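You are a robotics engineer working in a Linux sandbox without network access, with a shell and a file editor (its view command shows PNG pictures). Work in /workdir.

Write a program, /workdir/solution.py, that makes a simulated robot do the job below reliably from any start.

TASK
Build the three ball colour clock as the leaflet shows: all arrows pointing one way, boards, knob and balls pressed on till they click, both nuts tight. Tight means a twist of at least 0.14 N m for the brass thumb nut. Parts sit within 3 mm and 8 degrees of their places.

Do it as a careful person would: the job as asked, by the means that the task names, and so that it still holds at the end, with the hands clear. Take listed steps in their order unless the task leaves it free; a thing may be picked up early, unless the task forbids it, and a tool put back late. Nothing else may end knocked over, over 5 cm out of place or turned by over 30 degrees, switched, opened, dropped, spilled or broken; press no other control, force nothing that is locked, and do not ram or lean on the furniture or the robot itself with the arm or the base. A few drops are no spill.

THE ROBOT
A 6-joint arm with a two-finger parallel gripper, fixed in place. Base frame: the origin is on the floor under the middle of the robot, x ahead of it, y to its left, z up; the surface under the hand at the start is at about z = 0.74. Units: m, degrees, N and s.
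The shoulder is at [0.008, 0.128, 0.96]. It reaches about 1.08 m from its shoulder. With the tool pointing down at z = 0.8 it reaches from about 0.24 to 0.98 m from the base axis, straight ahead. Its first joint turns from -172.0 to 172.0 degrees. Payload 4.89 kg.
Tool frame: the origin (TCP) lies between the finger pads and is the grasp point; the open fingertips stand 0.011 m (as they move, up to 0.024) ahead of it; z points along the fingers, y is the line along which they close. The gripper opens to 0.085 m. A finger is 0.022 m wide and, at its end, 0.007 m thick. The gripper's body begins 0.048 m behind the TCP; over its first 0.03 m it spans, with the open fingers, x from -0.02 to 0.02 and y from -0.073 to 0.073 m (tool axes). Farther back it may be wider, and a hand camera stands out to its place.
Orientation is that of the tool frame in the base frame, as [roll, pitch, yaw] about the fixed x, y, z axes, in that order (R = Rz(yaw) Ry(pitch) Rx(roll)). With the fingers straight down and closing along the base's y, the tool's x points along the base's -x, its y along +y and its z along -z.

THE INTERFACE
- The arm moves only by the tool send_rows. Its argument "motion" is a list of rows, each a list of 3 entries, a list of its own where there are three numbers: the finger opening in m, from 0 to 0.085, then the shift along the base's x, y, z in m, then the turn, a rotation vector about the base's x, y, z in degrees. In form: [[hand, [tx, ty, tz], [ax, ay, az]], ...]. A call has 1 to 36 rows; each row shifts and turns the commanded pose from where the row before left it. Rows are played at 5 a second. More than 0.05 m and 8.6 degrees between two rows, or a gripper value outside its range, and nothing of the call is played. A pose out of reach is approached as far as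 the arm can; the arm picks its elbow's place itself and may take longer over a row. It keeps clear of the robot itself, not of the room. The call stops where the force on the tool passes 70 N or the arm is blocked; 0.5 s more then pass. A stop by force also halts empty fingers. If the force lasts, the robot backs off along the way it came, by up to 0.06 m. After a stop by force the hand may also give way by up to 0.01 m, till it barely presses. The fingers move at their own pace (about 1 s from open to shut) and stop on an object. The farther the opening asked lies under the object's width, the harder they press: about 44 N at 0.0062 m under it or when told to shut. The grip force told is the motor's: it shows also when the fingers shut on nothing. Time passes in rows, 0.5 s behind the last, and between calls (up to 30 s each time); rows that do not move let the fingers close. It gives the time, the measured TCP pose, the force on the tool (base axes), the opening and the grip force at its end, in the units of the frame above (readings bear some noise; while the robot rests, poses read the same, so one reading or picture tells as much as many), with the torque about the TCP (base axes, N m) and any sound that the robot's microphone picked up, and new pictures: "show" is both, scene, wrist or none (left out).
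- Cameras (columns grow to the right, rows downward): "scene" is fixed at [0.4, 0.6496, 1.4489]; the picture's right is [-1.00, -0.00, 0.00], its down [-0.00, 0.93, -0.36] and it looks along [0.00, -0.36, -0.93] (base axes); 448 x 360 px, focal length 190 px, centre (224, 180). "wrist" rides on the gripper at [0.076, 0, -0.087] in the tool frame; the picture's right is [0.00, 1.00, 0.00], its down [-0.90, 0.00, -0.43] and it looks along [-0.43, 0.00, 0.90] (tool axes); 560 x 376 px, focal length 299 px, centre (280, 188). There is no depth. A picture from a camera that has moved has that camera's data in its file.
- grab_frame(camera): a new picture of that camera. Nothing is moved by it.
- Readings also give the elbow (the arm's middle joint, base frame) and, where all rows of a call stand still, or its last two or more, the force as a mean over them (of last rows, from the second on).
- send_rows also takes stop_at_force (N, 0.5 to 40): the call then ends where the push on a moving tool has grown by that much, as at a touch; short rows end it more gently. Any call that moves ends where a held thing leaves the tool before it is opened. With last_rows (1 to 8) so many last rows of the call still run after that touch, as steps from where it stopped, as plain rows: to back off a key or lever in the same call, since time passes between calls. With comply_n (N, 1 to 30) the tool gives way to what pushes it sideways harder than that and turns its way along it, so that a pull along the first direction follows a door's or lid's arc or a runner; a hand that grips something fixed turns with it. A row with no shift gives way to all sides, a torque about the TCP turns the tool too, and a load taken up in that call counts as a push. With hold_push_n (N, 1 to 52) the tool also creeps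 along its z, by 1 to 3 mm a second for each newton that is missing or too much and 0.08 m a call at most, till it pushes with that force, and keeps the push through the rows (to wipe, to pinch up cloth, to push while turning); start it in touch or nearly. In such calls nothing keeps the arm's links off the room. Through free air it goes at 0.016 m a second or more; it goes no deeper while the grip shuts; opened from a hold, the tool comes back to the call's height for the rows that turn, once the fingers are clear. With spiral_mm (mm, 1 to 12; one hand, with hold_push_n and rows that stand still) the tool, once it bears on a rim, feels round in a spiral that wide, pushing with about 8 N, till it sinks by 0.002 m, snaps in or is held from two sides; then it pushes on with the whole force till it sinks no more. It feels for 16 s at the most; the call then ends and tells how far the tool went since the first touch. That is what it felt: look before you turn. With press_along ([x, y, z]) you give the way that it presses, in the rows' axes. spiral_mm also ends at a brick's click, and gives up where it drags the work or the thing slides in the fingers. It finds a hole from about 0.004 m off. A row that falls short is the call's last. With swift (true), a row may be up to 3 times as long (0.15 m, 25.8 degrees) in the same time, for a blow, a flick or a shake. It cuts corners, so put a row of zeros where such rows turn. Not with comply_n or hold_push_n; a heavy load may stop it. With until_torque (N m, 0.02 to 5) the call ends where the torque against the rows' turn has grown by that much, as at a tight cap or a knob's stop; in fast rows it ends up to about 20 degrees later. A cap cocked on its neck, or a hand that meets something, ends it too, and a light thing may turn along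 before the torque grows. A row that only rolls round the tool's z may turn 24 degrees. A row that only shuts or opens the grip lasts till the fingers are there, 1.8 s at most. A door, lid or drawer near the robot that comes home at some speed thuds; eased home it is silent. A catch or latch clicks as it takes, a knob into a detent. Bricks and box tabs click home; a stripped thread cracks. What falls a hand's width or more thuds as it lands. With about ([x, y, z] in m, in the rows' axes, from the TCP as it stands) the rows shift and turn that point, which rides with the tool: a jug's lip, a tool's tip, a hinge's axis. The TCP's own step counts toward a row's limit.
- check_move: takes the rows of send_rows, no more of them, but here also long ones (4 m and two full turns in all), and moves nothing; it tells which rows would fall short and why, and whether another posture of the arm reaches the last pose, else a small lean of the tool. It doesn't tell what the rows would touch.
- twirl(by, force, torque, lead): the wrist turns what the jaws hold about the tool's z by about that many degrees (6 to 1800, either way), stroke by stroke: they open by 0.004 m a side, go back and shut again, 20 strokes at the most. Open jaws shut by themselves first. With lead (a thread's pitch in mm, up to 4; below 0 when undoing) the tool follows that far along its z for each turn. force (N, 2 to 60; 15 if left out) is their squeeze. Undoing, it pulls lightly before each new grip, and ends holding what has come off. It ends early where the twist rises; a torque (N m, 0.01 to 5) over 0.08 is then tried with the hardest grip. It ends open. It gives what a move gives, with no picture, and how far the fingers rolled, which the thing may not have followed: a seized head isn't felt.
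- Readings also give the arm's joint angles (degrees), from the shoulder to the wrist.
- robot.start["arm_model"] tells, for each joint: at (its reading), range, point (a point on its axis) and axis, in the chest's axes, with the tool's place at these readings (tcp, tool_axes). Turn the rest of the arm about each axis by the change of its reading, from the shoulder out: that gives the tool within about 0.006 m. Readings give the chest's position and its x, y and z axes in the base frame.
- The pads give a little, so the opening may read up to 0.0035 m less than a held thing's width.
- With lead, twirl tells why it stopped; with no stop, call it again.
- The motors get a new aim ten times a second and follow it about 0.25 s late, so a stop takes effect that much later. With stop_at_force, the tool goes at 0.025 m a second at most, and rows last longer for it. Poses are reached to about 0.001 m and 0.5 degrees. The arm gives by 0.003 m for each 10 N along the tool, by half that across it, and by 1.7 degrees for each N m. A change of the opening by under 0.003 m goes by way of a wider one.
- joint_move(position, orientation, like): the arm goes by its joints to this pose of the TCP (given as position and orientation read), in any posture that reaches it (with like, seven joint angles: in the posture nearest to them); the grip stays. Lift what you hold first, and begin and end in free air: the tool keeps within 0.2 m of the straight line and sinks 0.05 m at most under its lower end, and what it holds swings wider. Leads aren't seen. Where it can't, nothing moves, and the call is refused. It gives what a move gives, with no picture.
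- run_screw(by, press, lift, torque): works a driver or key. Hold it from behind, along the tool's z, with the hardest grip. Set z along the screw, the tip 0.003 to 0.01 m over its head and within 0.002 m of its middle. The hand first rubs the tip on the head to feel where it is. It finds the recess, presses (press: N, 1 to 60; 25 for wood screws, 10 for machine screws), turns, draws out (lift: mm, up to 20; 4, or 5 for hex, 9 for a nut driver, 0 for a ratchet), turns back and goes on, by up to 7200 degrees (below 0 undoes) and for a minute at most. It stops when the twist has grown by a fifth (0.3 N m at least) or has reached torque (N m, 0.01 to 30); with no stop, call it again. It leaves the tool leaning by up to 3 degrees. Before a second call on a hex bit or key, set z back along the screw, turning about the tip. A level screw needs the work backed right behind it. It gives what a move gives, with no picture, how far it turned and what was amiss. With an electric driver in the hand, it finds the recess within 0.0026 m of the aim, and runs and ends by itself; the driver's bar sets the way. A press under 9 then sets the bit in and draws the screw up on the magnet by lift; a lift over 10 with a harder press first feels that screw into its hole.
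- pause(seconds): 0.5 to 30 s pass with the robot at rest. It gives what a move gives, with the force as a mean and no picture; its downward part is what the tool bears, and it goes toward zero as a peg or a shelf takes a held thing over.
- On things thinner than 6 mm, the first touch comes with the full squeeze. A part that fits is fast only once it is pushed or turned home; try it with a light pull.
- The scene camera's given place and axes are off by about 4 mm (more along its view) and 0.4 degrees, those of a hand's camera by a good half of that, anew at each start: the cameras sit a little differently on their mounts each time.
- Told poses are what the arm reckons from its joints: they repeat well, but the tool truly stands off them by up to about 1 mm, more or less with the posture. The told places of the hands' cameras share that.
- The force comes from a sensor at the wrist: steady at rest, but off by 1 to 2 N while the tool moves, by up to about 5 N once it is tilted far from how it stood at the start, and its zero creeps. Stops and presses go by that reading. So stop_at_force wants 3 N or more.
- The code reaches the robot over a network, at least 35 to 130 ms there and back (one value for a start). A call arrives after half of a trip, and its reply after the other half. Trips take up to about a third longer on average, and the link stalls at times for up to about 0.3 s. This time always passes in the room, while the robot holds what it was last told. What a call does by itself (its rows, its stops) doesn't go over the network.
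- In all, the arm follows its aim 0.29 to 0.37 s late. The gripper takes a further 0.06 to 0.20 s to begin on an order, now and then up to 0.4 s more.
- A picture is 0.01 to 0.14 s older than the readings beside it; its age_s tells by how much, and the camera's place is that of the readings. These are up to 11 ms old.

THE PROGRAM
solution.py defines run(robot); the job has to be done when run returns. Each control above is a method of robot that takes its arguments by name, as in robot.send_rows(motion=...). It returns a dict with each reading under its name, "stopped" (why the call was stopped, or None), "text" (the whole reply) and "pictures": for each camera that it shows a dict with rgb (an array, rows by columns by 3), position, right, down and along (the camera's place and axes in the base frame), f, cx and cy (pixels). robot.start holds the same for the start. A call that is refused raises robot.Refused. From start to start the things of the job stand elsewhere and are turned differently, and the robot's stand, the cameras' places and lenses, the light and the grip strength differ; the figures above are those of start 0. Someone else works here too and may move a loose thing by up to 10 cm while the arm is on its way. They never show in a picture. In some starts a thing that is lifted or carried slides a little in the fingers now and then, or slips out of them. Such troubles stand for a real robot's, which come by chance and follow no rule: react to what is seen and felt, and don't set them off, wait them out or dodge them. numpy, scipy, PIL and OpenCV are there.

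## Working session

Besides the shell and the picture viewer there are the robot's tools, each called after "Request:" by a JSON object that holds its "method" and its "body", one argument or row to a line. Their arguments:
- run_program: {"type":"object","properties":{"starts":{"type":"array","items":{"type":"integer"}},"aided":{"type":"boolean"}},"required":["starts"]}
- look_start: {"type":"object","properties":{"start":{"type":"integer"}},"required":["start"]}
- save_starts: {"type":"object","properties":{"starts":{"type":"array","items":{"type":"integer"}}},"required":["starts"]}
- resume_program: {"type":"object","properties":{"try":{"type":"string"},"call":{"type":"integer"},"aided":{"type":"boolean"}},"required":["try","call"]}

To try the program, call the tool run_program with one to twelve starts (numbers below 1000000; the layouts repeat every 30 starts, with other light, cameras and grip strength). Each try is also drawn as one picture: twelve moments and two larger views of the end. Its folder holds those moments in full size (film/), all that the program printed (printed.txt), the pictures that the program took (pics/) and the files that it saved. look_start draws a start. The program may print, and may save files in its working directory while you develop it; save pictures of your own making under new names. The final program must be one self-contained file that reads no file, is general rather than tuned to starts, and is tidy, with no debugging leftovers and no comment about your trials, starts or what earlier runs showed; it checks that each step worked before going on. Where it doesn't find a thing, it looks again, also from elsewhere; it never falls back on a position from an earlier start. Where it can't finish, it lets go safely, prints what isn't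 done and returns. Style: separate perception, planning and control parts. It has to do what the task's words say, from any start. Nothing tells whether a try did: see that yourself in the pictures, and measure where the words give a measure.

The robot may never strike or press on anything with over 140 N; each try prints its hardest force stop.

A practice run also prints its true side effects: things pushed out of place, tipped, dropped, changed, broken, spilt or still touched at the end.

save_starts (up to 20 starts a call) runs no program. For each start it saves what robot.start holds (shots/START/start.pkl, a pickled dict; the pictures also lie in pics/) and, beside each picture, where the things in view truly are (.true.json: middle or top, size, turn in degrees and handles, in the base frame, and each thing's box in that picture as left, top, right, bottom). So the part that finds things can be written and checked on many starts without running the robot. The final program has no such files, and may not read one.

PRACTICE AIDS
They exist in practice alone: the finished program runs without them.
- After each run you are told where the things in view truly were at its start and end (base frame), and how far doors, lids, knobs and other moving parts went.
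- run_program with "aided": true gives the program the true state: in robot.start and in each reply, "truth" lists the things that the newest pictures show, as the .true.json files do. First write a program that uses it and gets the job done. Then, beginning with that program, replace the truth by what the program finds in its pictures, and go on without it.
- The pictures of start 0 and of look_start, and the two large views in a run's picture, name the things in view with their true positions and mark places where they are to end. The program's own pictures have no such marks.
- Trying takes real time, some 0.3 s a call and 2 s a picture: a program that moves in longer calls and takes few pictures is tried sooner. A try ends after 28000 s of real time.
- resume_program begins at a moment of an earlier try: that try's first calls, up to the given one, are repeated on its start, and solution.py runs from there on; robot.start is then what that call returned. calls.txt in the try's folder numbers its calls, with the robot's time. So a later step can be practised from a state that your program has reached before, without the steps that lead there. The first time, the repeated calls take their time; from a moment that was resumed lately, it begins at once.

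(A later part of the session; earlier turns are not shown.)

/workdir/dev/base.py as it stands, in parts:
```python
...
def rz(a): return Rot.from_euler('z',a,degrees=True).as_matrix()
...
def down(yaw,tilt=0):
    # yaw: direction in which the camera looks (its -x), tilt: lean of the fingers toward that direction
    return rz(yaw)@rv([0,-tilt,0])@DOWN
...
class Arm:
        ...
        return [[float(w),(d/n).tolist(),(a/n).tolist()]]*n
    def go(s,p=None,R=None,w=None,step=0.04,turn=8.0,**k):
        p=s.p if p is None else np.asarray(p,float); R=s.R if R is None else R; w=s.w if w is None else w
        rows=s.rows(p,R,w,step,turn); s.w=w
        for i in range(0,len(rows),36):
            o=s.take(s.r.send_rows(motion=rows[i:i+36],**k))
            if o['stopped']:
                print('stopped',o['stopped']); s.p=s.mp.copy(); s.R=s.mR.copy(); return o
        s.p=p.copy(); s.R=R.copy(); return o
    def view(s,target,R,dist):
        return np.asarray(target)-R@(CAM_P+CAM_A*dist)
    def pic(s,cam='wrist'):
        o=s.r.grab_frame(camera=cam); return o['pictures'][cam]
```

Request:
{"method": "run_program", "body": {
  "starts": [0],
  "aided": true
}}

```text
start 0: the program ran to its end; ended at 20 s after 20 calls; force stops 0; side effects: none; picture: runs/004_start0/film.png
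truly, at the start (base frame, m): clock kit base middle [0.455, 0.467, 0.769], turned -45.0 degrees; black ball bar middle [0.362, 0.373, 0.765], turned -45.0 degrees; blue controller board middle [0.226, 0.646, 0.76], turned -44.0 degrees; red timekeeper board middle [0.132, 0.622, 0.746], turned -102.0 degrees; green lamp board middle [0.221, 0.474, 0.755], turned 72.0 degrees; green lamp board middle [0.147, 0.704, 0.747], turned -7.0 degrees; green lamp board middle [0.141, 0.528, 0.755], turned -84.0 degrees; brass thumb nut middle [0.555, 0.508, 0.749], turned -178.0 degrees; brass thumb nut middle [0.471, 0.255, 0.755], turned -55.0 degrees; white diffuser ball middle [0.73, 0.238, 0.76], turned 110.0 degrees; white diffuser ball middle [0.449, 0.164, 0.76], turned 125.0 degrees; white diffuser ball middle [0.755, 0.376, 0.76], turned -33.0 degrees; grey project board middle [0.42, 0.431, 0.749], turned -45.0 degrees; colour clock leaflet middle [0.634, 0.67, 0.873], turned -50.0 degrees
truly, at the end (base frame, m): clock kit base middle [0.455, 0.467, 0.769], turned -45.0 degrees; black ball bar middle [0.362, 0.373, 0.765], turned -45.0 degrees; cream spacer middle [0.385, 0.767, 0.749], turned 44.0 degrees; blue controller board middle [0.226, 0.646, 0.76], turned -44.0 degrees; red timekeeper board middle [0.132, 0.622, 0.746], turned -102.0 degrees; green lamp board middle [0.221, 0.474, 0.755], turned 72.0 degrees; green lamp board middle [0.147, 0.704, 0.747], turned -7.0 degrees; green lamp board middle [0.141, 0.528, 0.755], turned -84.0 degrees; brass thumb nut middle [0.555, 0.508, 0.749], turned -178.0 degrees; white diffuser ball middle [0.73, 0.238, 0.76], turned 110.0 degrees; white diffuser ball middle [0.755, 0.376, 0.76], turned -33.0 degrees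; colour clock leaflet middle [0.634, 0.67, 0.873], turned -50.0 degrees; grey project board middle [0.42, 0.431, 0.749], turned -45.0 degrees
time: 2.2
position: [0.4758, 0.5373, 1.0156]
orientation: [-179.8, 36.8, -140.2]
ft_force: [-0.2, -0.7, -0.6]
ft_torque: [0.1, -0.03, 0.04]
gripper_width: 0.0852
finger_force: 0.0
joint angles: [41.3, 16.0, 0.0, 108.0, 160.7, 91.0, 1.1]
elbow: [0.1431, 0.082, 1.3691]
joints allow a turn about the tool's z of: [170.0, -170.0]
chest position: [-0.0, -0.0, 0.96]
chest axes: [[1.0, 0.0, -0.0001], [0.0, 1.0, 0.0], [0.0001, 0.0, 1.0]]
[0.7208, 0.5728, 0.9954] None
[0.6372, 0.6719, 0.9949] None
[0.5535, 0.7719, 0.9954] None
[0.6941, 0.5502, 0.9249] None
[0.6096, 0.6498, 0.9249] None
[0.5261, 0.7497, 0.9251] None
[0.6611, 0.5231, 0.8572] None
[0.5778, 0.6231, 0.8573] None
[0.4935, 0.7227, 0.8575] None
dict_keys(['stopped', 'text', 'time', 'position', 'orientation', 'ft_force', 'ft_torque', 'gripper_width', 'finger_force', 'joint angles', 'elbow', "joints allow a turn about the tool's z of", 'chest position', 'chest axes', 'truth', 'pictures'])
```

```bash
cd /workdir; ls runs/004_start0 runs/004_start0/pics; python3 -c "
import cv2,glob,numpy as np
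fs=sorted(glob.glob('runs/004_start0/pics/*wrist.png'))
print(fs)
ims=[cv2.rotate(cv2.imread(f),cv2.ROTATE_180) for f in fs][-10:]
cv2.imwrite('pics/l0.png',cv2.resize(ims[0],None,fx=2.5,fy=2.5,interpolation=cv2.INTER_CUBIC))
cv2.imwrite('pics/l1.png',np.vstack([np.hstack(ims[1+3*i:4+3*i][::-1]) for i in range(3)]))
"
```

```text
runs/004_start0:
calls.txt
film
film.png
pics
printed.txt
solution.py

runs/004_start0/pics:
000_scene.json
000_scene.png
000_wrist.json
000_wrist.png
002_wrist.json
002_wrist.png
004_wrist.json
004_wrist.png
007_wrist.json
007_wrist.png
009_wrist.json
009_wrist.png
011_wrist.json
011_wrist.png
014_wrist.json
014_wrist.png
016_wrist.json
016_wrist.png
018_wrist.json
018_wrist.png
021_wrist.json
021_wrist.png
023_wrist.json
023_wrist.png
['runs/004_start0/pics/000_wrist.png', 'runs/004_start0/pics/002_wrist.png', 'runs/004_start0/pics/004_wrist.png', 'runs/004_start0/pics/007_wrist.png', 'runs/004_start0/pics/009_wrist.png', 'runs/004_start0/pics/011_wrist.png', 'runs/004_start0/pics/014_wrist.png', 'runs/004_start0/pics/016_wrist.png', 'runs/004_start0/pics/018_wrist.png', 'runs/004_start0/pics/021_wrist.png', 'runs/004_start0/pics/023_wrist.png']
```

View /workdir/pics/l0.png

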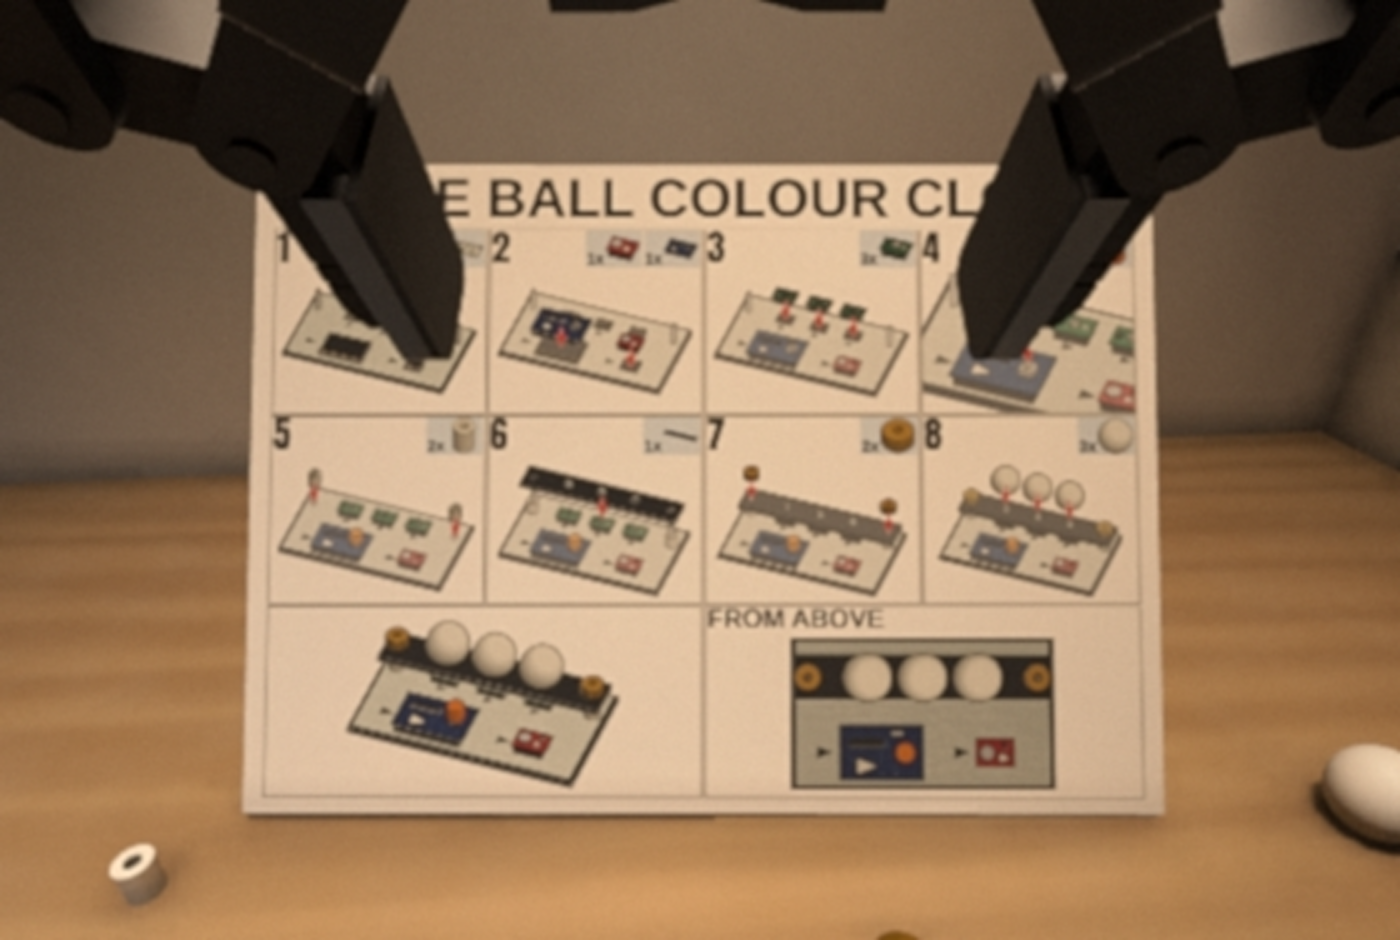

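View /workdir/pics/l1.png

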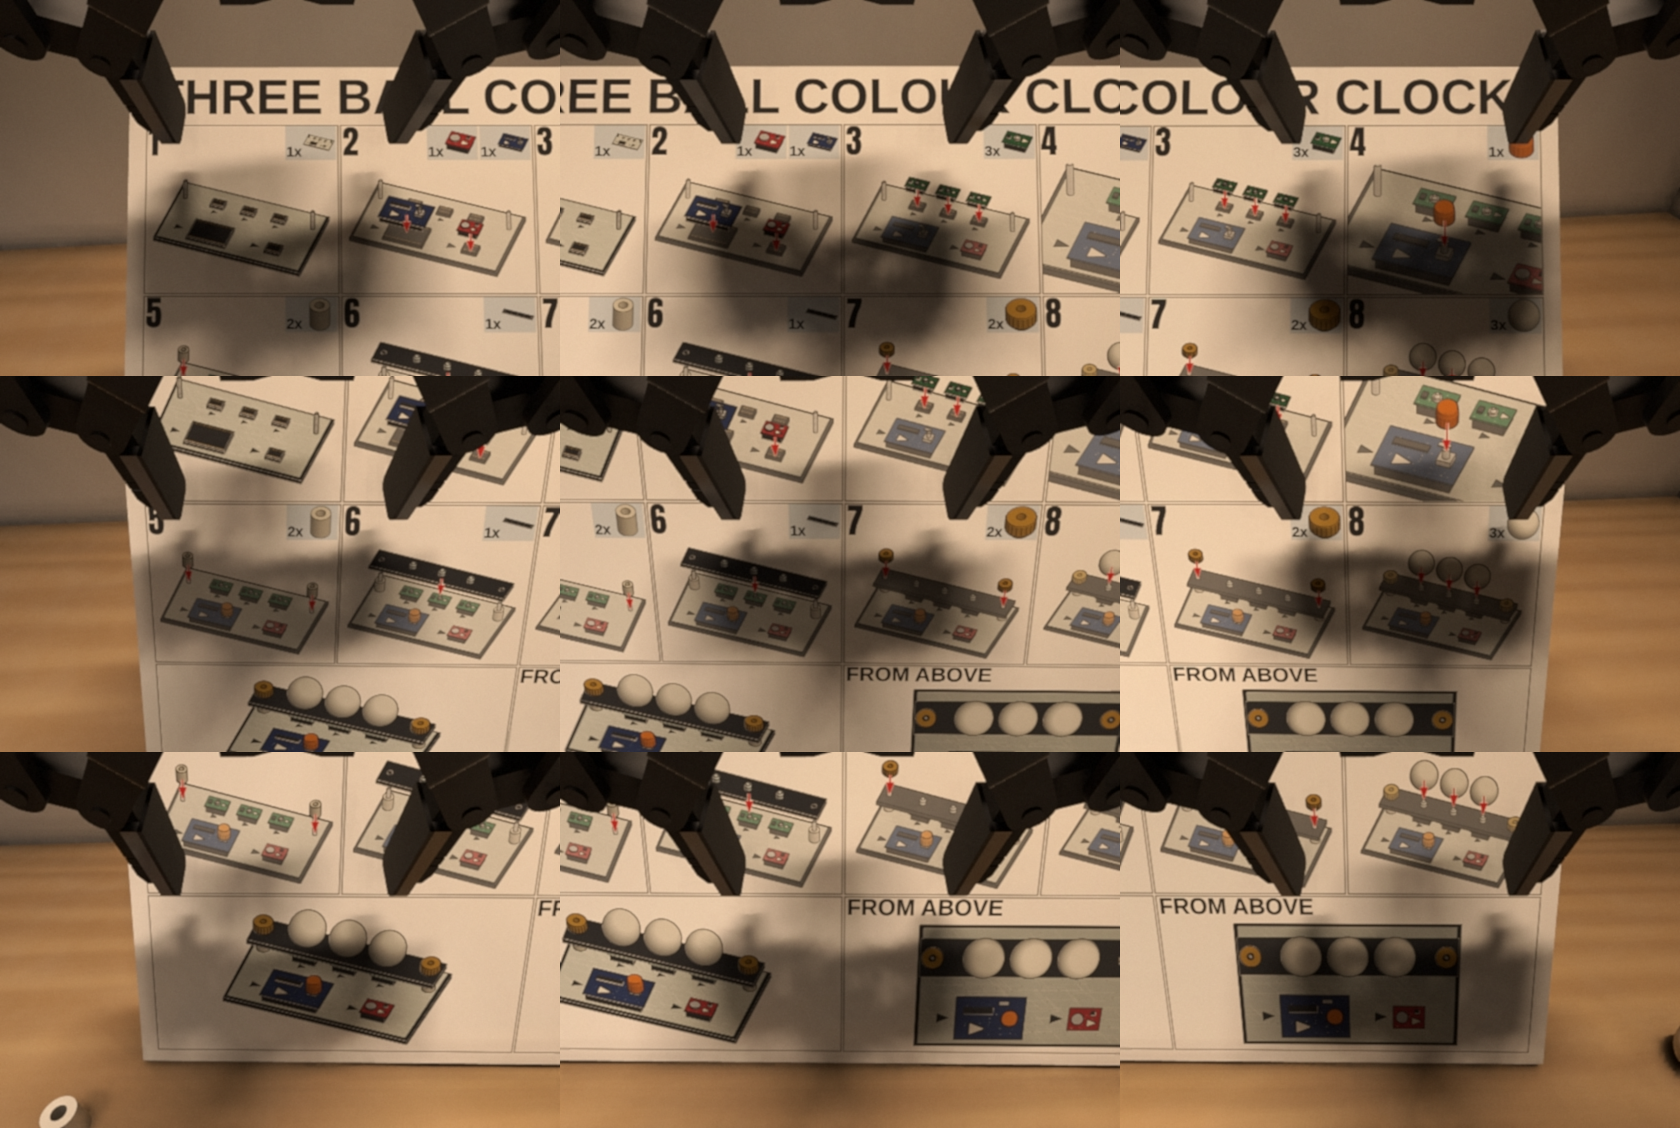

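```bash
cd /workdir
cat > dev/e2.py <<'E'
def run(robot):
    a=Arm(robot)
    T={}
    def note(o):
        for t in o.get('truth',[]): T[(t['name'],tuple(np.round(t['centre'],2)))]=t
    note(robot.start); print(robot.start['truth'][0] if isinstance(robot.start['truth'],list) else robot.start['truth'].keys())
    def look(c,yaw,tilt,d,tag,off=0.03):
        R=down(yaw,tilt)
        p=a.view(np.array(c)+(R@np.array([-0.9,0,-0.43]))*off,R,d)
        a.go(p,R); o=robot.grab_frame(camera='wrist'); note(o)
        pickle.dump((o['pictures']['wrist'],o['truth'],o['position'],o['orientation']),open(f'{tag}.pkl','wb'))
        print(tag,o['position'],o['orientation'])
    for i,c in enumerate([(0.22,0.62,0.75),(0.42,0.43,0.75),(0.6,0.27,0.75)]):
        look(c,45,-25.5,0.40,f'ov{i}',0.05)
    for k,t in sorted(T.items()): print(t)
    base=[t for t in T.values() if 'base' in t['name']][0]
    c=np.array(base['centre']); c[2]=0.757
    ex=rz(-45)@[1,0,0]; ey=rz(-45)@[0,1,0]
    look(c,45,-25.5,0.19,'base0')
    for j,u in enumerate((-0.06,0.06)):
        for k,v in enumerate((-0.03,0.03)):
            look(c+ex*u+ey*v,45,-25.5,0.125,f'base1{j}{k}',0.02)
    look(c+ex*0.05,45,20,0.16,'base2'); look(c-ex*0.05,45,20,0.16,'base3')
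    a.go(a.p+[0,0,0.05])
    seen=set()
    for k,t in sorted(T.items()):
        n=t['name'].split()[0]
        if n in seen or n in('clock','grey','colour'): continue
        seen.add(n)
        c=np.array(t['centre'])
        if n=='black':
            look(c,45,-25.5,0.17,'black0',0.02); look(c+ex*0.06,45,-25.5,0.115,'black1',0.02); look(c+ex*0.06,45,25,0.15,'black2',0.02)
        else:
            look(c,45,-25.5,0.115 if n!='white' else 0.13,n+'0',0.02)
            look(c,45,25,0.135 if n!='white' else 0.17,n+'1',0.02)
            a.go(a.p+[0,0,0.03])
            look(c,-25 if c[0]<0.5 else 0,25,0.135 if n!='white' else 0.17,n+'2',0.02)
        a.go(a.p+[0,0,0.08])
E
cat dev/base.py dev/e2.py > solution.py
```

```text
(no output)
```

Request:
{"method": "run_program", "body": {
  "starts": [15],
  "aided": true
}}

```text
start 15: the program crashed; ended at 2 s after 2 calls; force stops 0; side effects: none; picture: runs/005_start15/film.png
truly, at the start (base frame, m): clock kit base middle [0.455, 0.679, 0.769], turned -45.0 degrees; black ball bar middle [0.362, 0.585, 0.765], turned -45.0 degrees; cream spacer middle [0.206, 0.704, 0.757], turned 43.0 degrees; cream spacer middle [0.269, 0.619, 0.757], turned 57.0 degrees; blue controller board middle [0.27, 0.731, 0.76], turned 0.0 degrees; red timekeeper board middle [0.083, 0.763, 0.746], turned -140.0 degrees; green lamp board middle [0.525, 0.536, 0.755], turned 170.0 degrees; green lamp board middle [0.182, 0.934, 0.747], turned -118.0 degrees; green lamp board middle [0.373, 0.943, 0.747], turned 30.0 degrees; orange setting knob middle [0.322, 0.482, 0.747], turned -9.0 degrees; brass thumb nut middle [0.571, 0.375, 0.755], turned 179.0 degrees; brass thumb nut middle [0.461, 0.458, 0.755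], turned 8.0 degrees; white diffuser ball middle [0.779, 0.493, 0.76], turned 102.0 degrees; white diffuser ball middle [0.457, 0.338, 0.76], turned -167.0 degrees; white diffuser ball middle [0.619, 0.535, 0.768], turned 40.0 degrees; grey project board middle [0.42, 0.643, 0.749], turned -45.0 degrees
truly, at the end (base frame, m): clock kit base middle [0.455, 0.679, 0.769], turned -45.0 degrees; black ball bar middle [0.362, 0.585, 0.765], turned -45.0 degrees; cream spacer middle [0.206, 0.704, 0.757], turned 43.0 degrees; cream spacer middle [0.269, 0.619, 0.757], turned 57.0 degrees; blue controller board middle [0.27, 0.731, 0.76], turned 0.0 degrees; red timekeeper board middle [0.083, 0.763, 0.746], turned -140.0 degrees; green lamp board middle [0.525, 0.536, 0.755], turned 170.0 degrees; green lamp board middle [0.182, 0.934, 0.747], turned -118.0 degrees; green lamp board middle [0.373, 0.943, 0.747], turned 30.0 degrees; orange setting knob middle [0.322, 0.482, 0.747], turned -9.0 degrees; brass thumb nut middle [0.461, 0.458, 0.755], turned 8.0 degrees; white diffuser ball middle [0.779, 0.493, 0.76], turned 102.0 degrees; white diffuser ball middle [0.457, 0.338, 0.76], turned -167.0 degrees; white diffuser ball middle [0.619, 0.535, 0.768], turned 40.0 degrees; grey project board middle [0.42, 0.643, 0.749], turned -45.0 degrees; colour clock leaflet middle [0.643, 0.832, 0.873], turned -44.0 degrees
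{'name': 'clock kit base', 'centre': [0.455, 0.679, 0.769], 'size': [0.22, 0.125, 0.043], 'yaw': -45.0, 'tilt': 0, 'foot_top_z': [0.748, 0.791]}
Traceback (most recent call last):
  File "solution.py", line 47, in run
    look(c,45,-25.5,0.40,f'ov{i}',0.05)
    ~~~~^^^^^^^^^^^^^^^^^^^^^^^^^^^^^^^
  File "solution.py", line 44, in look
    pickle.dump((o['pictures']['wrist'],o['truth'],o['position'],o['orientation']),open(f'{tag}.pkl','wb'))
                                                   ~^^^^^^^^^^^^
KeyError: 'position'
```

```bash
cd /workdir; sed -i "s/o\['truth'\],o\['position'\],o\['orientation'\])/o['truth'],a.o['position'],a.o['orientation'])/; s/print(tag,o\['position'\],o\['orientation'\])/pass/; s/; print(robot.start\['truth'\]\[0\].*$//; s/    for k,t in sorted(T.items()): print(t)/    pass/; s/(0.22,0.62,0.75),(0.42,0.43,0.75),(0.6,0.27,0.75)/(0.22,0.8,0.75),(0.42,0.62,0.75),(0.6,0.42,0.75)/" dev/e2.py; cat dev/base.py dev/e2.py > solution.py
```

```text
(no output)
```

Request:
{"method": "run_program", "body": {
  "starts": [15],
  "aided": true
}}

```text
start 15: the program ran to its end; ended at 106 s after 84 calls; force stops 0; side effects: clock ball1 on the floor; picture: runs/006_start15/film.png
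truly, at the start (base frame, m): clock kit base middle [0.455, 0.679, 0.769], turned -45.0 degrees; black ball bar middle [0.362, 0.585, 0.765], turned -45.0 degrees; cream spacer middle [0.206, 0.704, 0.757], turned 43.0 degrees; cream spacer middle [0.269, 0.619, 0.757], turned 57.0 degrees; blue controller board middle [0.27, 0.731, 0.76], turned 0.0 degrees; red timekeeper board middle [0.083, 0.763, 0.746], turned -140.0 degrees; green lamp board middle [0.525, 0.536, 0.755], turned 170.0 degrees; green lamp board middle [0.182, 0.934, 0.747], turned -118.0 degrees; green lamp board middle [0.373, 0.943, 0.747], turned 30.0 degrees; orange setting knob middle [0.322, 0.482, 0.747], turned -9.0 degrees; brass thumb nut middle [0.571, 0.375, 0.755], turned 179.0 degrees; brass thumb nut middle [0.461, 0.458, 0.755], turned 8.0 degrees; white diffuser ball middle [0.779, 0.493, 0.76], turned 102.0 degrees; white diffuser ball middle [0.457, 0.338, 0.76], turned -167.0 degrees; white diffuser ball middle [0.619, 0.535, 0.768], turned 40.0 degrees; grey project board middle [0.42, 0.643, 0.749], turned -45.0 degrees
truly, at the end (base frame, m): clock kit base middle [0.498, 0.724, 0.768], turned -43.0 degrees; black ball bar middle [0.355, 0.606, 0.765], turned -41.0 degrees; blue controller board middle [0.27, 0.731, 0.76], turned 0.0 degrees; red timekeeper board middle [0.083, 0.763, 0.746], turned -140.0 degrees; green lamp board middle [0.534, 0.536, 0.755], turned 154.0 degrees; green lamp board middle [0.182, 0.934, 0.747], turned -118.0 degrees; green lamp board middle [0.373, 0.943, 0.747], turned 30.0 degrees; brass thumb nut middle [0.571, 0.376, 0.755], turned 179.0 degrees; brass thumb nut middle [0.461, 0.458, 0.755], turned 8.0 degrees; white diffuser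 ball middle [0.779, 0.493, 0.76], turned 102.0 degrees; white diffuser ball middle [0.619, 0.535, 0.768], turned 40.0 degrees; grey project board middle [0.42, 0.644, 0.749], turned -45.0 degrees
```

```bash
cd /workdir; ls runs/006_start15; cat runs/006_start15/calls.txt | cut -c1-200 | head -12; python3 -c "
import pickle,glob,cv2,numpy as np
for f in sorted(glob.glob('runs/006_start15/*.pkl')):
    p,t,pos,o=pickle.load(open(f,'rb')); print(f.split('/')[-1],pos,o,p['position'])
def g(n): return pickle.load(open(f'runs/006_start15/{n}.pkl','rb'))[0]['rgb'][...,::-1]
cv2.imwrite('pics/a.png',np.vstack([np.hstack([g('ov0'),g('ov1'),g('ov2')]),np.hstack([g('base0'),g('base100'),g('base101')]),np.hstack([g('base110'),g('base111'),g('base2')])]))
"
```

```text
base0.pkl
base100.pkl
base101.pkl
base110.pkl
base111.pkl
base2.pkl
base3.pkl
black0.pkl
black1.pkl
black2.pkl
blue0.pkl
blue1.pkl
blue2.pkl
brass0.pkl
brass1.pkl
brass2.pkl
calls.txt
cream0.pkl
cream1.pkl
cream2.pkl
film
film.png
green0.pkl
green1.pkl
green2.pkl
orange0.pkl
orange1.pkl
orange2.pkl
ov0.pkl
ov1.pkl
ov2.pkl
pics
printed.txt
red0.pkl
red1.pkl
red2.pkl
solution.py
white0.pkl
white1.pkl
white2.pkl
1 2.5 s send_rows
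2 2.6 s grab_frame
3 5.8 s send_rows
4 5.9 s grab_frame
5 8.2 s send_rows
6 8.3 s grab_frame
7 11.9 s send_rows
8 12.0 s grab_frame
9 13.4 s send_rows
10 13.6 s grab_frame
11 14.8 s send_rows
12 14.9 s grab_frame
base0.pkl [0.4543, 0.6355, 0.8307] [-177.9, -18.7, -147.8] [0.4162 0.6142 0.9381]
base100.pkl [0.3843, 0.6505, 0.7695] [-178.5, -18.3, -147.8] [0.3458 0.6283 0.8764]
base101.pkl [0.4193, 0.6882, 0.7702] [-178.3, -19.3, -147.8] [0.3827 0.6671 0.8777]
base110.pkl [0.4674, 0.5647, 0.7661] [-177.8, -18.7, -147.8] [0.4293 0.5438 0.8733]
base111.pkl [0.5079, 0.6052, 0.7666] [-178.0, -19.1, -147.1] [0.4711 0.5838 0.874 ]
base2.pkl [0.4507, 0.563, 0.8294] [172.1, 25.5, -148.4] [0.3682 0.4968 0.8752]
base3.pkl [0.3811, 0.6334, 0.8299] [172.1, 25.4, -148.3] [0.2984 0.5673 0.8761]
black0.pkl [0.3542, 0.5351, 0.8188] [-178.1, -18.5, -147.7] [0.3157 0.5131 0.9261]
black1.pkl [0.3958, 0.4916, 0.7637] [-178.1, -18.7, -147.7] [0.3579 0.47   0.8712]
black2.pkl [0.3621, 0.4571, 0.8241] [170.8, 30.6, -148.9] [0.2768 0.3885 0.8601]
blue0.pkl [0.2634, 0.6792, 0.7707] [-176.5, -18.4, -148.5] [0.2231 0.6603 0.8778]
blue1.pkl [0.2358, 0.6539, 0.8094] [170.5, 30.5, -148.9] [0.1506 0.5849 0.8455]
blue2.pkl [0.2386, 0.637, 0.8097] [170.3, 30.5, 141.0] [0.1459 0.6936 0.8458]
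brass0.pkl [0.4516, 0.4113, 0.7613] [179.7, -18.4, -146.5] [0.416  0.3855 0.8686]
brass1.pkl [0.4275, 0.3809, 0.8054] [170.9, 30.5, -148.7] [0.3424 0.3119 0.8414]
brass2.pkl [0.4299, 0.3649, 0.806] [170.5, 30.8, 141.1] [0.337  0.4216 0.8419]
cream0.pkl [0.198, 0.6531, 0.7594] [-178.2, -18.5, -147.7] [0.16   0.6315 0.8664]
cream1.pkl [0.1721, 0.6273, 0.8088] [170.5, 30.4, -148.8] [0.087  0.558  0.8449]
cream2.pkl [0.175, 0.6101, 0.8085] [170.9, 30.6, 141.3] [0.0821 0.667  0.8444]
green0.pkl [0.1735, 0.8643, 0.7585] [-176.8, -15.5, -151.9] [0.1283 0.8445 0.8631]
green1.pkl [0.1475, 0.839, 0.8075] [167.8, 32.5, -154.4] [0.0572 0.775  0.8394]
green2.pkl [0.1502, 0.823, 0.8073] [167.7, 32.6, 135.6] [0.0598 0.8856 0.8387]
orange0.pkl [0.3133, 0.4118, 0.7568] [-176.9, -15.7, -151.7] [0.268  0.3923 0.8614]
orange1.pkl [0.2877, 0.3864, 0.8085] [168.0, 32.6, -154.3] [0.1977 0.3222 0.8401]
orange2.pkl [0.2903, 0.3699, 0.808] [167.7, 32.5, 135.7] [0.1998 0.4324 0.84  ]
ov0.pkl [0.2333, 0.7709, 1.034] [-177.9, -18.7, -147.8] [0.1951 0.7497 1.1414]
ov1.pkl [0.433, 0.5911, 1.0342] [-177.8, -18.7, -147.8] [0.3947 0.5696 1.1415]
ov2.pkl [0.6125, 0.3906, 1.0342] [-178.0, -18.7, -147.8] [0.5744 0.3695 1.1414]
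red0.pkl [0.0739, 0.6932, 0.7561] [-176.8, -15.6, -151.9] [0.0286 0.6738 0.8607]
red1.pkl [0.0488, 0.6675, 0.8076] [167.9, 32.5, -154.1] [-0.0414  0.6027  0.8392]
red2.pkl [0.0514, 0.6513, 0.8073] [167.8, 32.7, 135.5] [-0.0392  0.7145  0.8388]
white0.pkl [0.4489, 0.2689, 0.7854] [-177.0, -15.7, -151.9] [0.4036 0.249  0.8903]
white1.pkl [0.4036, 0.2241, 0.8437] [167.9, 32.4, -154.3] [0.3132 0.1595 0.8758]
white2.pkl [0.4007, 0.238, 0.8445] [167.7, 32.6, 135.6] [0.3103 0.3008 0.8761]
```

View /workdir/pics/a.png

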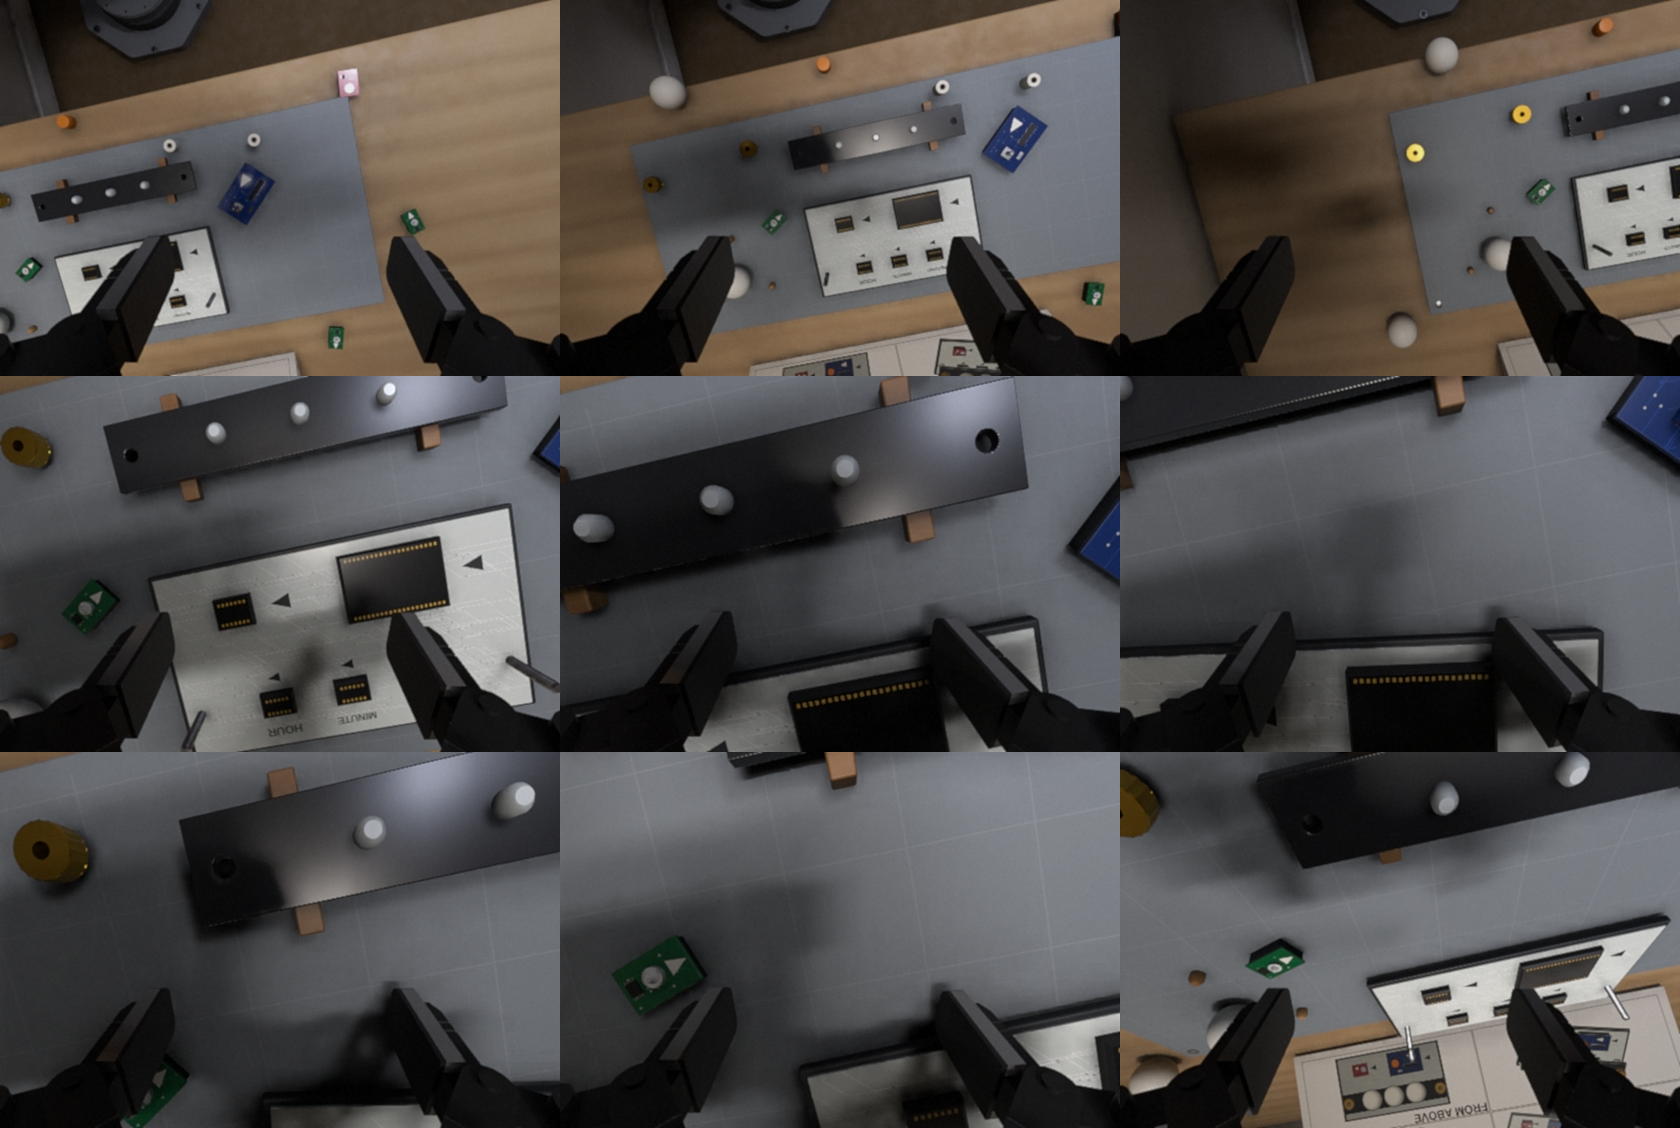

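```bash
cd /workdir; python3 - <<'E'
s=open('dev/base.py').read()
s=s.replace("""        s.p=p.copy(); s.R=R.copy(); return o""","""        s.p=p.copy(); s.R=R.copy()
        e=np.linalg.norm(s.mp-p); ea=np.linalg.norm(Rot.from_matrix(R@s.mR.T).as_rotvec(degrees=True))
        if e>0.004 or ea>1.5:
            print('SHORT',e,ea,o['text']); s.p=s.mp.copy(); s.R=s.mR.copy()
            if again>0: return s.go(p,R,w,step,turn,again-1,**k)
        return o""").replace("turn=8.0,**k):","turn=8.0,again=1,**k):")
open('dev/base.py','w').write(s)
E
cat > dev/e2.py <<'E'
def run(robot):
    a=Arm(robot)
    T={}
    def note(o):
        for t in o.get('truth',[]): T[(t['name'],tuple(np.round(t['centre'],2)))]=t
    note(robot.start)
    def look(c,yaw,tilt,d,tag,off=0.03):
        R=down(yaw,tilt)
        p=a.view(np.array(c)+(R@np.array([-0.9,0,-0.43]))*off,R,d)
        assert p[2]>0.785,(tag,p)
        if np.linalg.norm(p[:2]-a.p[:2])>0.01 and min(p[2],a.p[2])<0.84:
            a.go([a.p[0],a.p[1],max(a.p[2],0.84)]); a.go([p[0],p[1],max(p[2],0.84)],R)
        a.go(p,R); o=robot.grab_frame(camera='wrist'); note(o)
        pickle.dump((o['pictures']['wrist'],o['truth'],a.o['position'],a.o['orientation']),open(f'{tag}.pkl','wb'))
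    for i,c in enumerate([(0.22,0.8,0.75),(0.42,0.62,0.75),(0.6,0.42,0.75)]):
        look(c,45,-25.5,0.40,f'ov{i}',0.05)
    base=[t for t in T.values() if 'base' in t['name']][0]
    c=np.array(base['centre']); c[2]=0.757
    ex=rz(-45)@[1,0,0]; ey=rz(-45)@[0,1,0]
    look(c,45,-25.5,0.22,'base0',0.04)
    for j,u in enumerate((-0.055,0.055)):
        for k,v in enumerate((-0.03,0.03)):
            look(c+ex*u+ey*v,45,-10,0.16,f'base1{j}{k}',0.02)
    look(c+ex*0.05,45,20,0.16,'base2'); look(c-ex*0.05,45,20,0.16,'base3')
    seen=set()
    for k,t in sorted(T.items()):
        n=t['name'].split()[0]
        if n in seen or n in('clock','grey','colour'): continue
        seen.add(n)
        c=np.array(t['centre'])
        if n=='black':
            look(c,45,-25.5,0.18,'black0',0.02); look(c+ex*0.06,45,-10,0.15,'black1',0.02); look(c+ex*0.06,45,25,0.15,'black2',0.02)
        else:
            look(c,45,-25.5,0.158 if n!='white' else 0.17,n+'0',0.0)
            look(c,45,25,0.125 if n!='white' else 0.15,n+'1',0.02)
            look(c,-25 if c[0]<0.5 else 0,35,0.125 if n!='white' else 0.15,n+'2',0.02)
E
cat dev/base.py dev/e2.py > solution.py
```

```text
(no output)
```

Request:
{"method": "run_program", "body": {
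  "starts": [15],
  "aided": true
}}

```text
start 15: the program ran to its end; ended at 140 s after 124 calls; force stops 0; side effects: none; picture: runs/007_start15/film.png
truly, at the start (base frame, m): clock kit base middle [0.455, 0.679, 0.769], turned -45.0 degrees; black ball bar middle [0.362, 0.585, 0.765], turned -45.0 degrees; cream spacer middle [0.206, 0.704, 0.757], turned 43.0 degrees; cream spacer middle [0.269, 0.619, 0.757], turned 57.0 degrees; blue controller board middle [0.27, 0.731, 0.76], turned 0.0 degrees; red timekeeper board middle [0.083, 0.763, 0.746], turned -140.0 degrees; green lamp board middle [0.525, 0.536, 0.755], turned 170.0 degrees; green lamp board middle [0.182, 0.934, 0.747], turned -118.0 degrees; green lamp board middle [0.373, 0.943, 0.747], turned 30.0 degrees; orange setting knob middle [0.322, 0.482, 0.747], turned -9.0 degrees; brass thumb nut middle [0.571, 0.375, 0.755], turned 179.0 degrees; brass thumb nut middle [0.461, 0.458, 0.755], turned 8.0 degrees; white diffuser ball middle [0.779, 0.493, 0.76], turned 102.0 degrees; white diffuser ball middle [0.457, 0.338, 0.76], turned -167.0 degrees; white diffuser ball middle [0.619, 0.535, 0.768], turned 40.0 degrees; grey project board middle [0.42, 0.643, 0.749], turned -45.0 degrees
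truly, at the end (base frame, m): clock kit base middle [0.455, 0.679, 0.769], turned -45.0 degrees; black ball bar middle [0.362, 0.585, 0.765], turned -45.0 degrees; blue controller board middle [0.27, 0.731, 0.76], turned 0.0 degrees; red timekeeper board middle [0.083, 0.763, 0.746], turned -140.0 degrees; green lamp board middle [0.525, 0.536, 0.755], turned 170.0 degrees; green lamp board middle [0.182, 0.934, 0.747], turned -118.0 degrees; green lamp board middle [0.373, 0.943, 0.747], turned 30.0 degrees; brass thumb nut middle [0.571, 0.375, 0.755], turned 179.0 degrees; brass thumb nut middle [0.533, 0.402, 0.755], turned 5.0 degrees; white diffuser ball middle [0.779, 0.493, 0.76], turned 102.0 degrees; white diffuser ball middle [0.457, 0.338, 0.76], turned -167.0 degrees; white diffuser ball middle [0.619, 0.535, 0.768], turned 40.0 degrees; grey project board middle [0.42, 0.643, 0.749], turned -45.0 degrees
1.0, 0.0, 0.0], [0.0, 1.0, 0.0], [0.0, 0.0, 1.0]]
SHORT 0.00984391792565385 35.23148606352635 time: 96.6
position: [0.1951, 0.9382, 0.8401]
orientation: [-178.5, 30.2, -169.3]
ft_force: [0.6, -1.6, -1.0]
ft_torque: [0.23, -0.02, 0.1]
gripper_width: 0.0851
finger_force: 0.1
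joint angles: [80.8, 83.7, 0.0, 2.5, 95.9, 118.8, 68.0]
elbow: [0.1209, 0.418, 1.007]
out of reach, approached as far as the arm can: row 5 (row 5: joint 3 at its end (1 is at the shoulder); short by 0.0 m and 4.0 degrees)
joints allow a turn about the tool's z of: [100.0, -240.0]
chest position: [0.0002, -0.0002, 0.96]
chest axes: [[1.0, 0.0, 0.0], [0.0, 1.0, 0.0], [0.0, 0.0, 1.0]]
SHORT 0.008036229555337051 34.29250025326492 time: 97.6
position: [0.1955, 0.9363, 0.8396]
orientation: [-178.6, 30.2, -170.3]
ft_force: [0.0, -1.3, -0.9]
ft_torque: [0.17, -0.08, 0.08]
gripper_width: 0.0851
finger_force: 0.0
joint angles: [80.8, 84.3, 0.0, 1.2, 94.7, 119.0, 69.1]
elbow: [0.1211, 0.4188, 1.0021]
out of reach, approached as far as the arm can: row 1 (row 1: joint 3 at its end (1 is at the shoulder); short by 0.0 m and 6.0 degrees)
joints allow a turn about the tool's z of: [100.0, -240.0]
chest position: [0.0002, -0.0002, 0.96]
chest axes: [[1.0, 0.0, 0.0], [0.0, 1.0, 0.0], [0.0, 0.0, 1.0]]
SHORT 0.040620322312761636 32.965612517388756 time: 98.6
position: [0.1949, 0.935, 0.8384]
orientation: [-178.8, 30.5, -171.7]
ft_force: [1.2, -0.8, 0.1]
ft_torque: [0.1, 0.11, 0.05]
gripper_width: 0.0851
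finger_force: 0.0
joint angles: [80.8, 83.8, 0.0, 2.4, 94.9, 119.3, 70.5]
elbow: [0.1198, 0.4179, 1.0059]
out of reach, approached as far as the arm can: row 1 (row 1: joint 3 at its end (1 is at the shoulder); short by 0.007 m and 6.0 degrees)
joints allow a turn about the tool's z of: [100.0, -240.0]
chest position: [0.0002, -0.0002, 0.96]
chest axes: [[1.0, 0.0, 0.0], [0.0, 1.0, 0.0], [0.0, 0.0, 1.0]]
SHORT 0.03878012504365571 31.767238933101925 time: 99.8
position: [0.1949, 0.9332, 0.8368]
orientation: [-179.0, 30.6, -173.0]
ft_force: [1.2, -1.3, 0.0]
ft_torque: [0.2, 0.11, 0.08]
gripper_width: 0.0851
finger_force: 0.0
joint angles: [80.9, 83.3, 0.0, 3.7, 95.2, 119.6, 71.9]
elbow: [0.1201, 0.4179, 1.0101]
out of reach, approached as far as the arm can: row 1 (row 1: joint 3 at its end (1 is at the shoulder); short by 0.006 m and 5.0 degrees)
joints allow a turn about the tool's z of: [100.0, -240.0]
chest position: [0.0002, -0.0002, 0.96]
chest axes: [[1.0, 0.0, 0.0], [0.0, 1.0, 0.0], [0.0, 0.0, 1.0]]
```

```bash
cd /workdir; grep -A1 -E "SHORT|out of reach" runs/007_start15/printed.txt | cut -c1-170 | head -12; cat > dev/u.py <<'E'
import pickle,glob,cv2,numpy as np,json
def proj(p,P):
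    d=np.asarray(P,float)-p['position']
    z=d@p['along']
    return np.stack([p['cx']+p['f']*(d@p['right'])/z,p['cy']+p['f']*(d@p['down'])/z],-1)
def ray(p,uv):
    uv=np.asarray(uv,float)
    return p['along']+((uv[...,0:1]-p['cx'])*p['right']+(uv[...,1:2]-p['cy'])*p['down'])/p['f']
def onz(p,uv,z):
    r=ray(p,uv); return p['position']+r*((z-p['position'][2])/r[...,2:3])
def ortho(p,c,yaw,w,h,res):
    a=np.radians(yaw); ex=np.array([np.cos(a),np.sin(a),0]); ey=np.array([-np.sin(a),np.cos(a),0])
    xs=(np.arange(int(w/res))-int(w/res)/2+.5)*res; ys=-(np.arange(int(h/res))-int(h/res)/2+.5)*res
    P=np.asarray(c)+xs[None,:,None]*ex+ys[:,None,None]*ey
    uv=(proj(p,P)-0.5).astype(np.float32)
    return cv2.remap(p['rgb'],uv[...,0],uv[...,1],cv2.INTER_CUBIC)
def gam(im,g=0.6): return (255*(im/255.)**g).astype(np.uint8)
def grid(ims,n):
    ims=list(ims)
    while len(ims)%n: ims.append(np.zeros_like(ims[0]))
    return np.vstack([np.hstack(ims[i:i+n]) for i in range(0,len(ims),n)])
def save(f,im): cv2.imwrite('/workdir/pics/'+f+'.png',np.ascontiguousarray(im[...,::-1]))
E
cat > dev/v1.py <<'E'
from u import *
def g(n): return pickle.load(open(f'/workdir/runs/007_start15/{n}.pkl','rb'))
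out=[]
for k in range(3):
  for n in('blue','red','green','orange','cream','brass'):
    p,t,_,_=g(n+str(k))
    c=[x for x in t if x['name'].startswith(n)]
    if not c: uv=np.array([280,150])
    else:
        uv=min([proj(p,x['centre']) for x in c],key=lambda q:np.linalg.norm(q-[280,170]))
    r=95 if n=='blue' else 50
    im=cv2.getRectSubPix(p['rgb'],(2*r,2*r),tuple(map(float,uv)))
    out.append(gam(cv2.resize(im,(300,300),interpolation=cv2.INTER_CUBIC)))
save('a',grid(out,6))
save('b',gam(grid([g(n)[0]['rgb'] for n in('base0','base110','base2','black0','black1','black2')],3),0.8))
E
cd dev; python3 v1.py
```

```text
SHORT 0.09730097373067964 13.94971523252128 time: 2.7
position: [0.2331, 0.771, 1.0341]
--
out of reach, approached as far as the arm can: row 8 (row 8: joint 3 at its end (1 is at the shoulder); short by 0.025 m and 3.0 degrees)
joints allow a turn about the tool's z of: [140.0, -200.0]
--
SHORT 0.09739981035003911 13.899972634387893 time: 3.6
position: [0.2331, 0.7709, 1.0339]
--
out of reach, approached as far as the arm can: row 1 (row 1: joint 3 at its end (1 is at the shoulder); short by 0.032 m and 5.0 degrees)
joints allow a turn about the tool's z of: [140.0, -200.0]
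--
```

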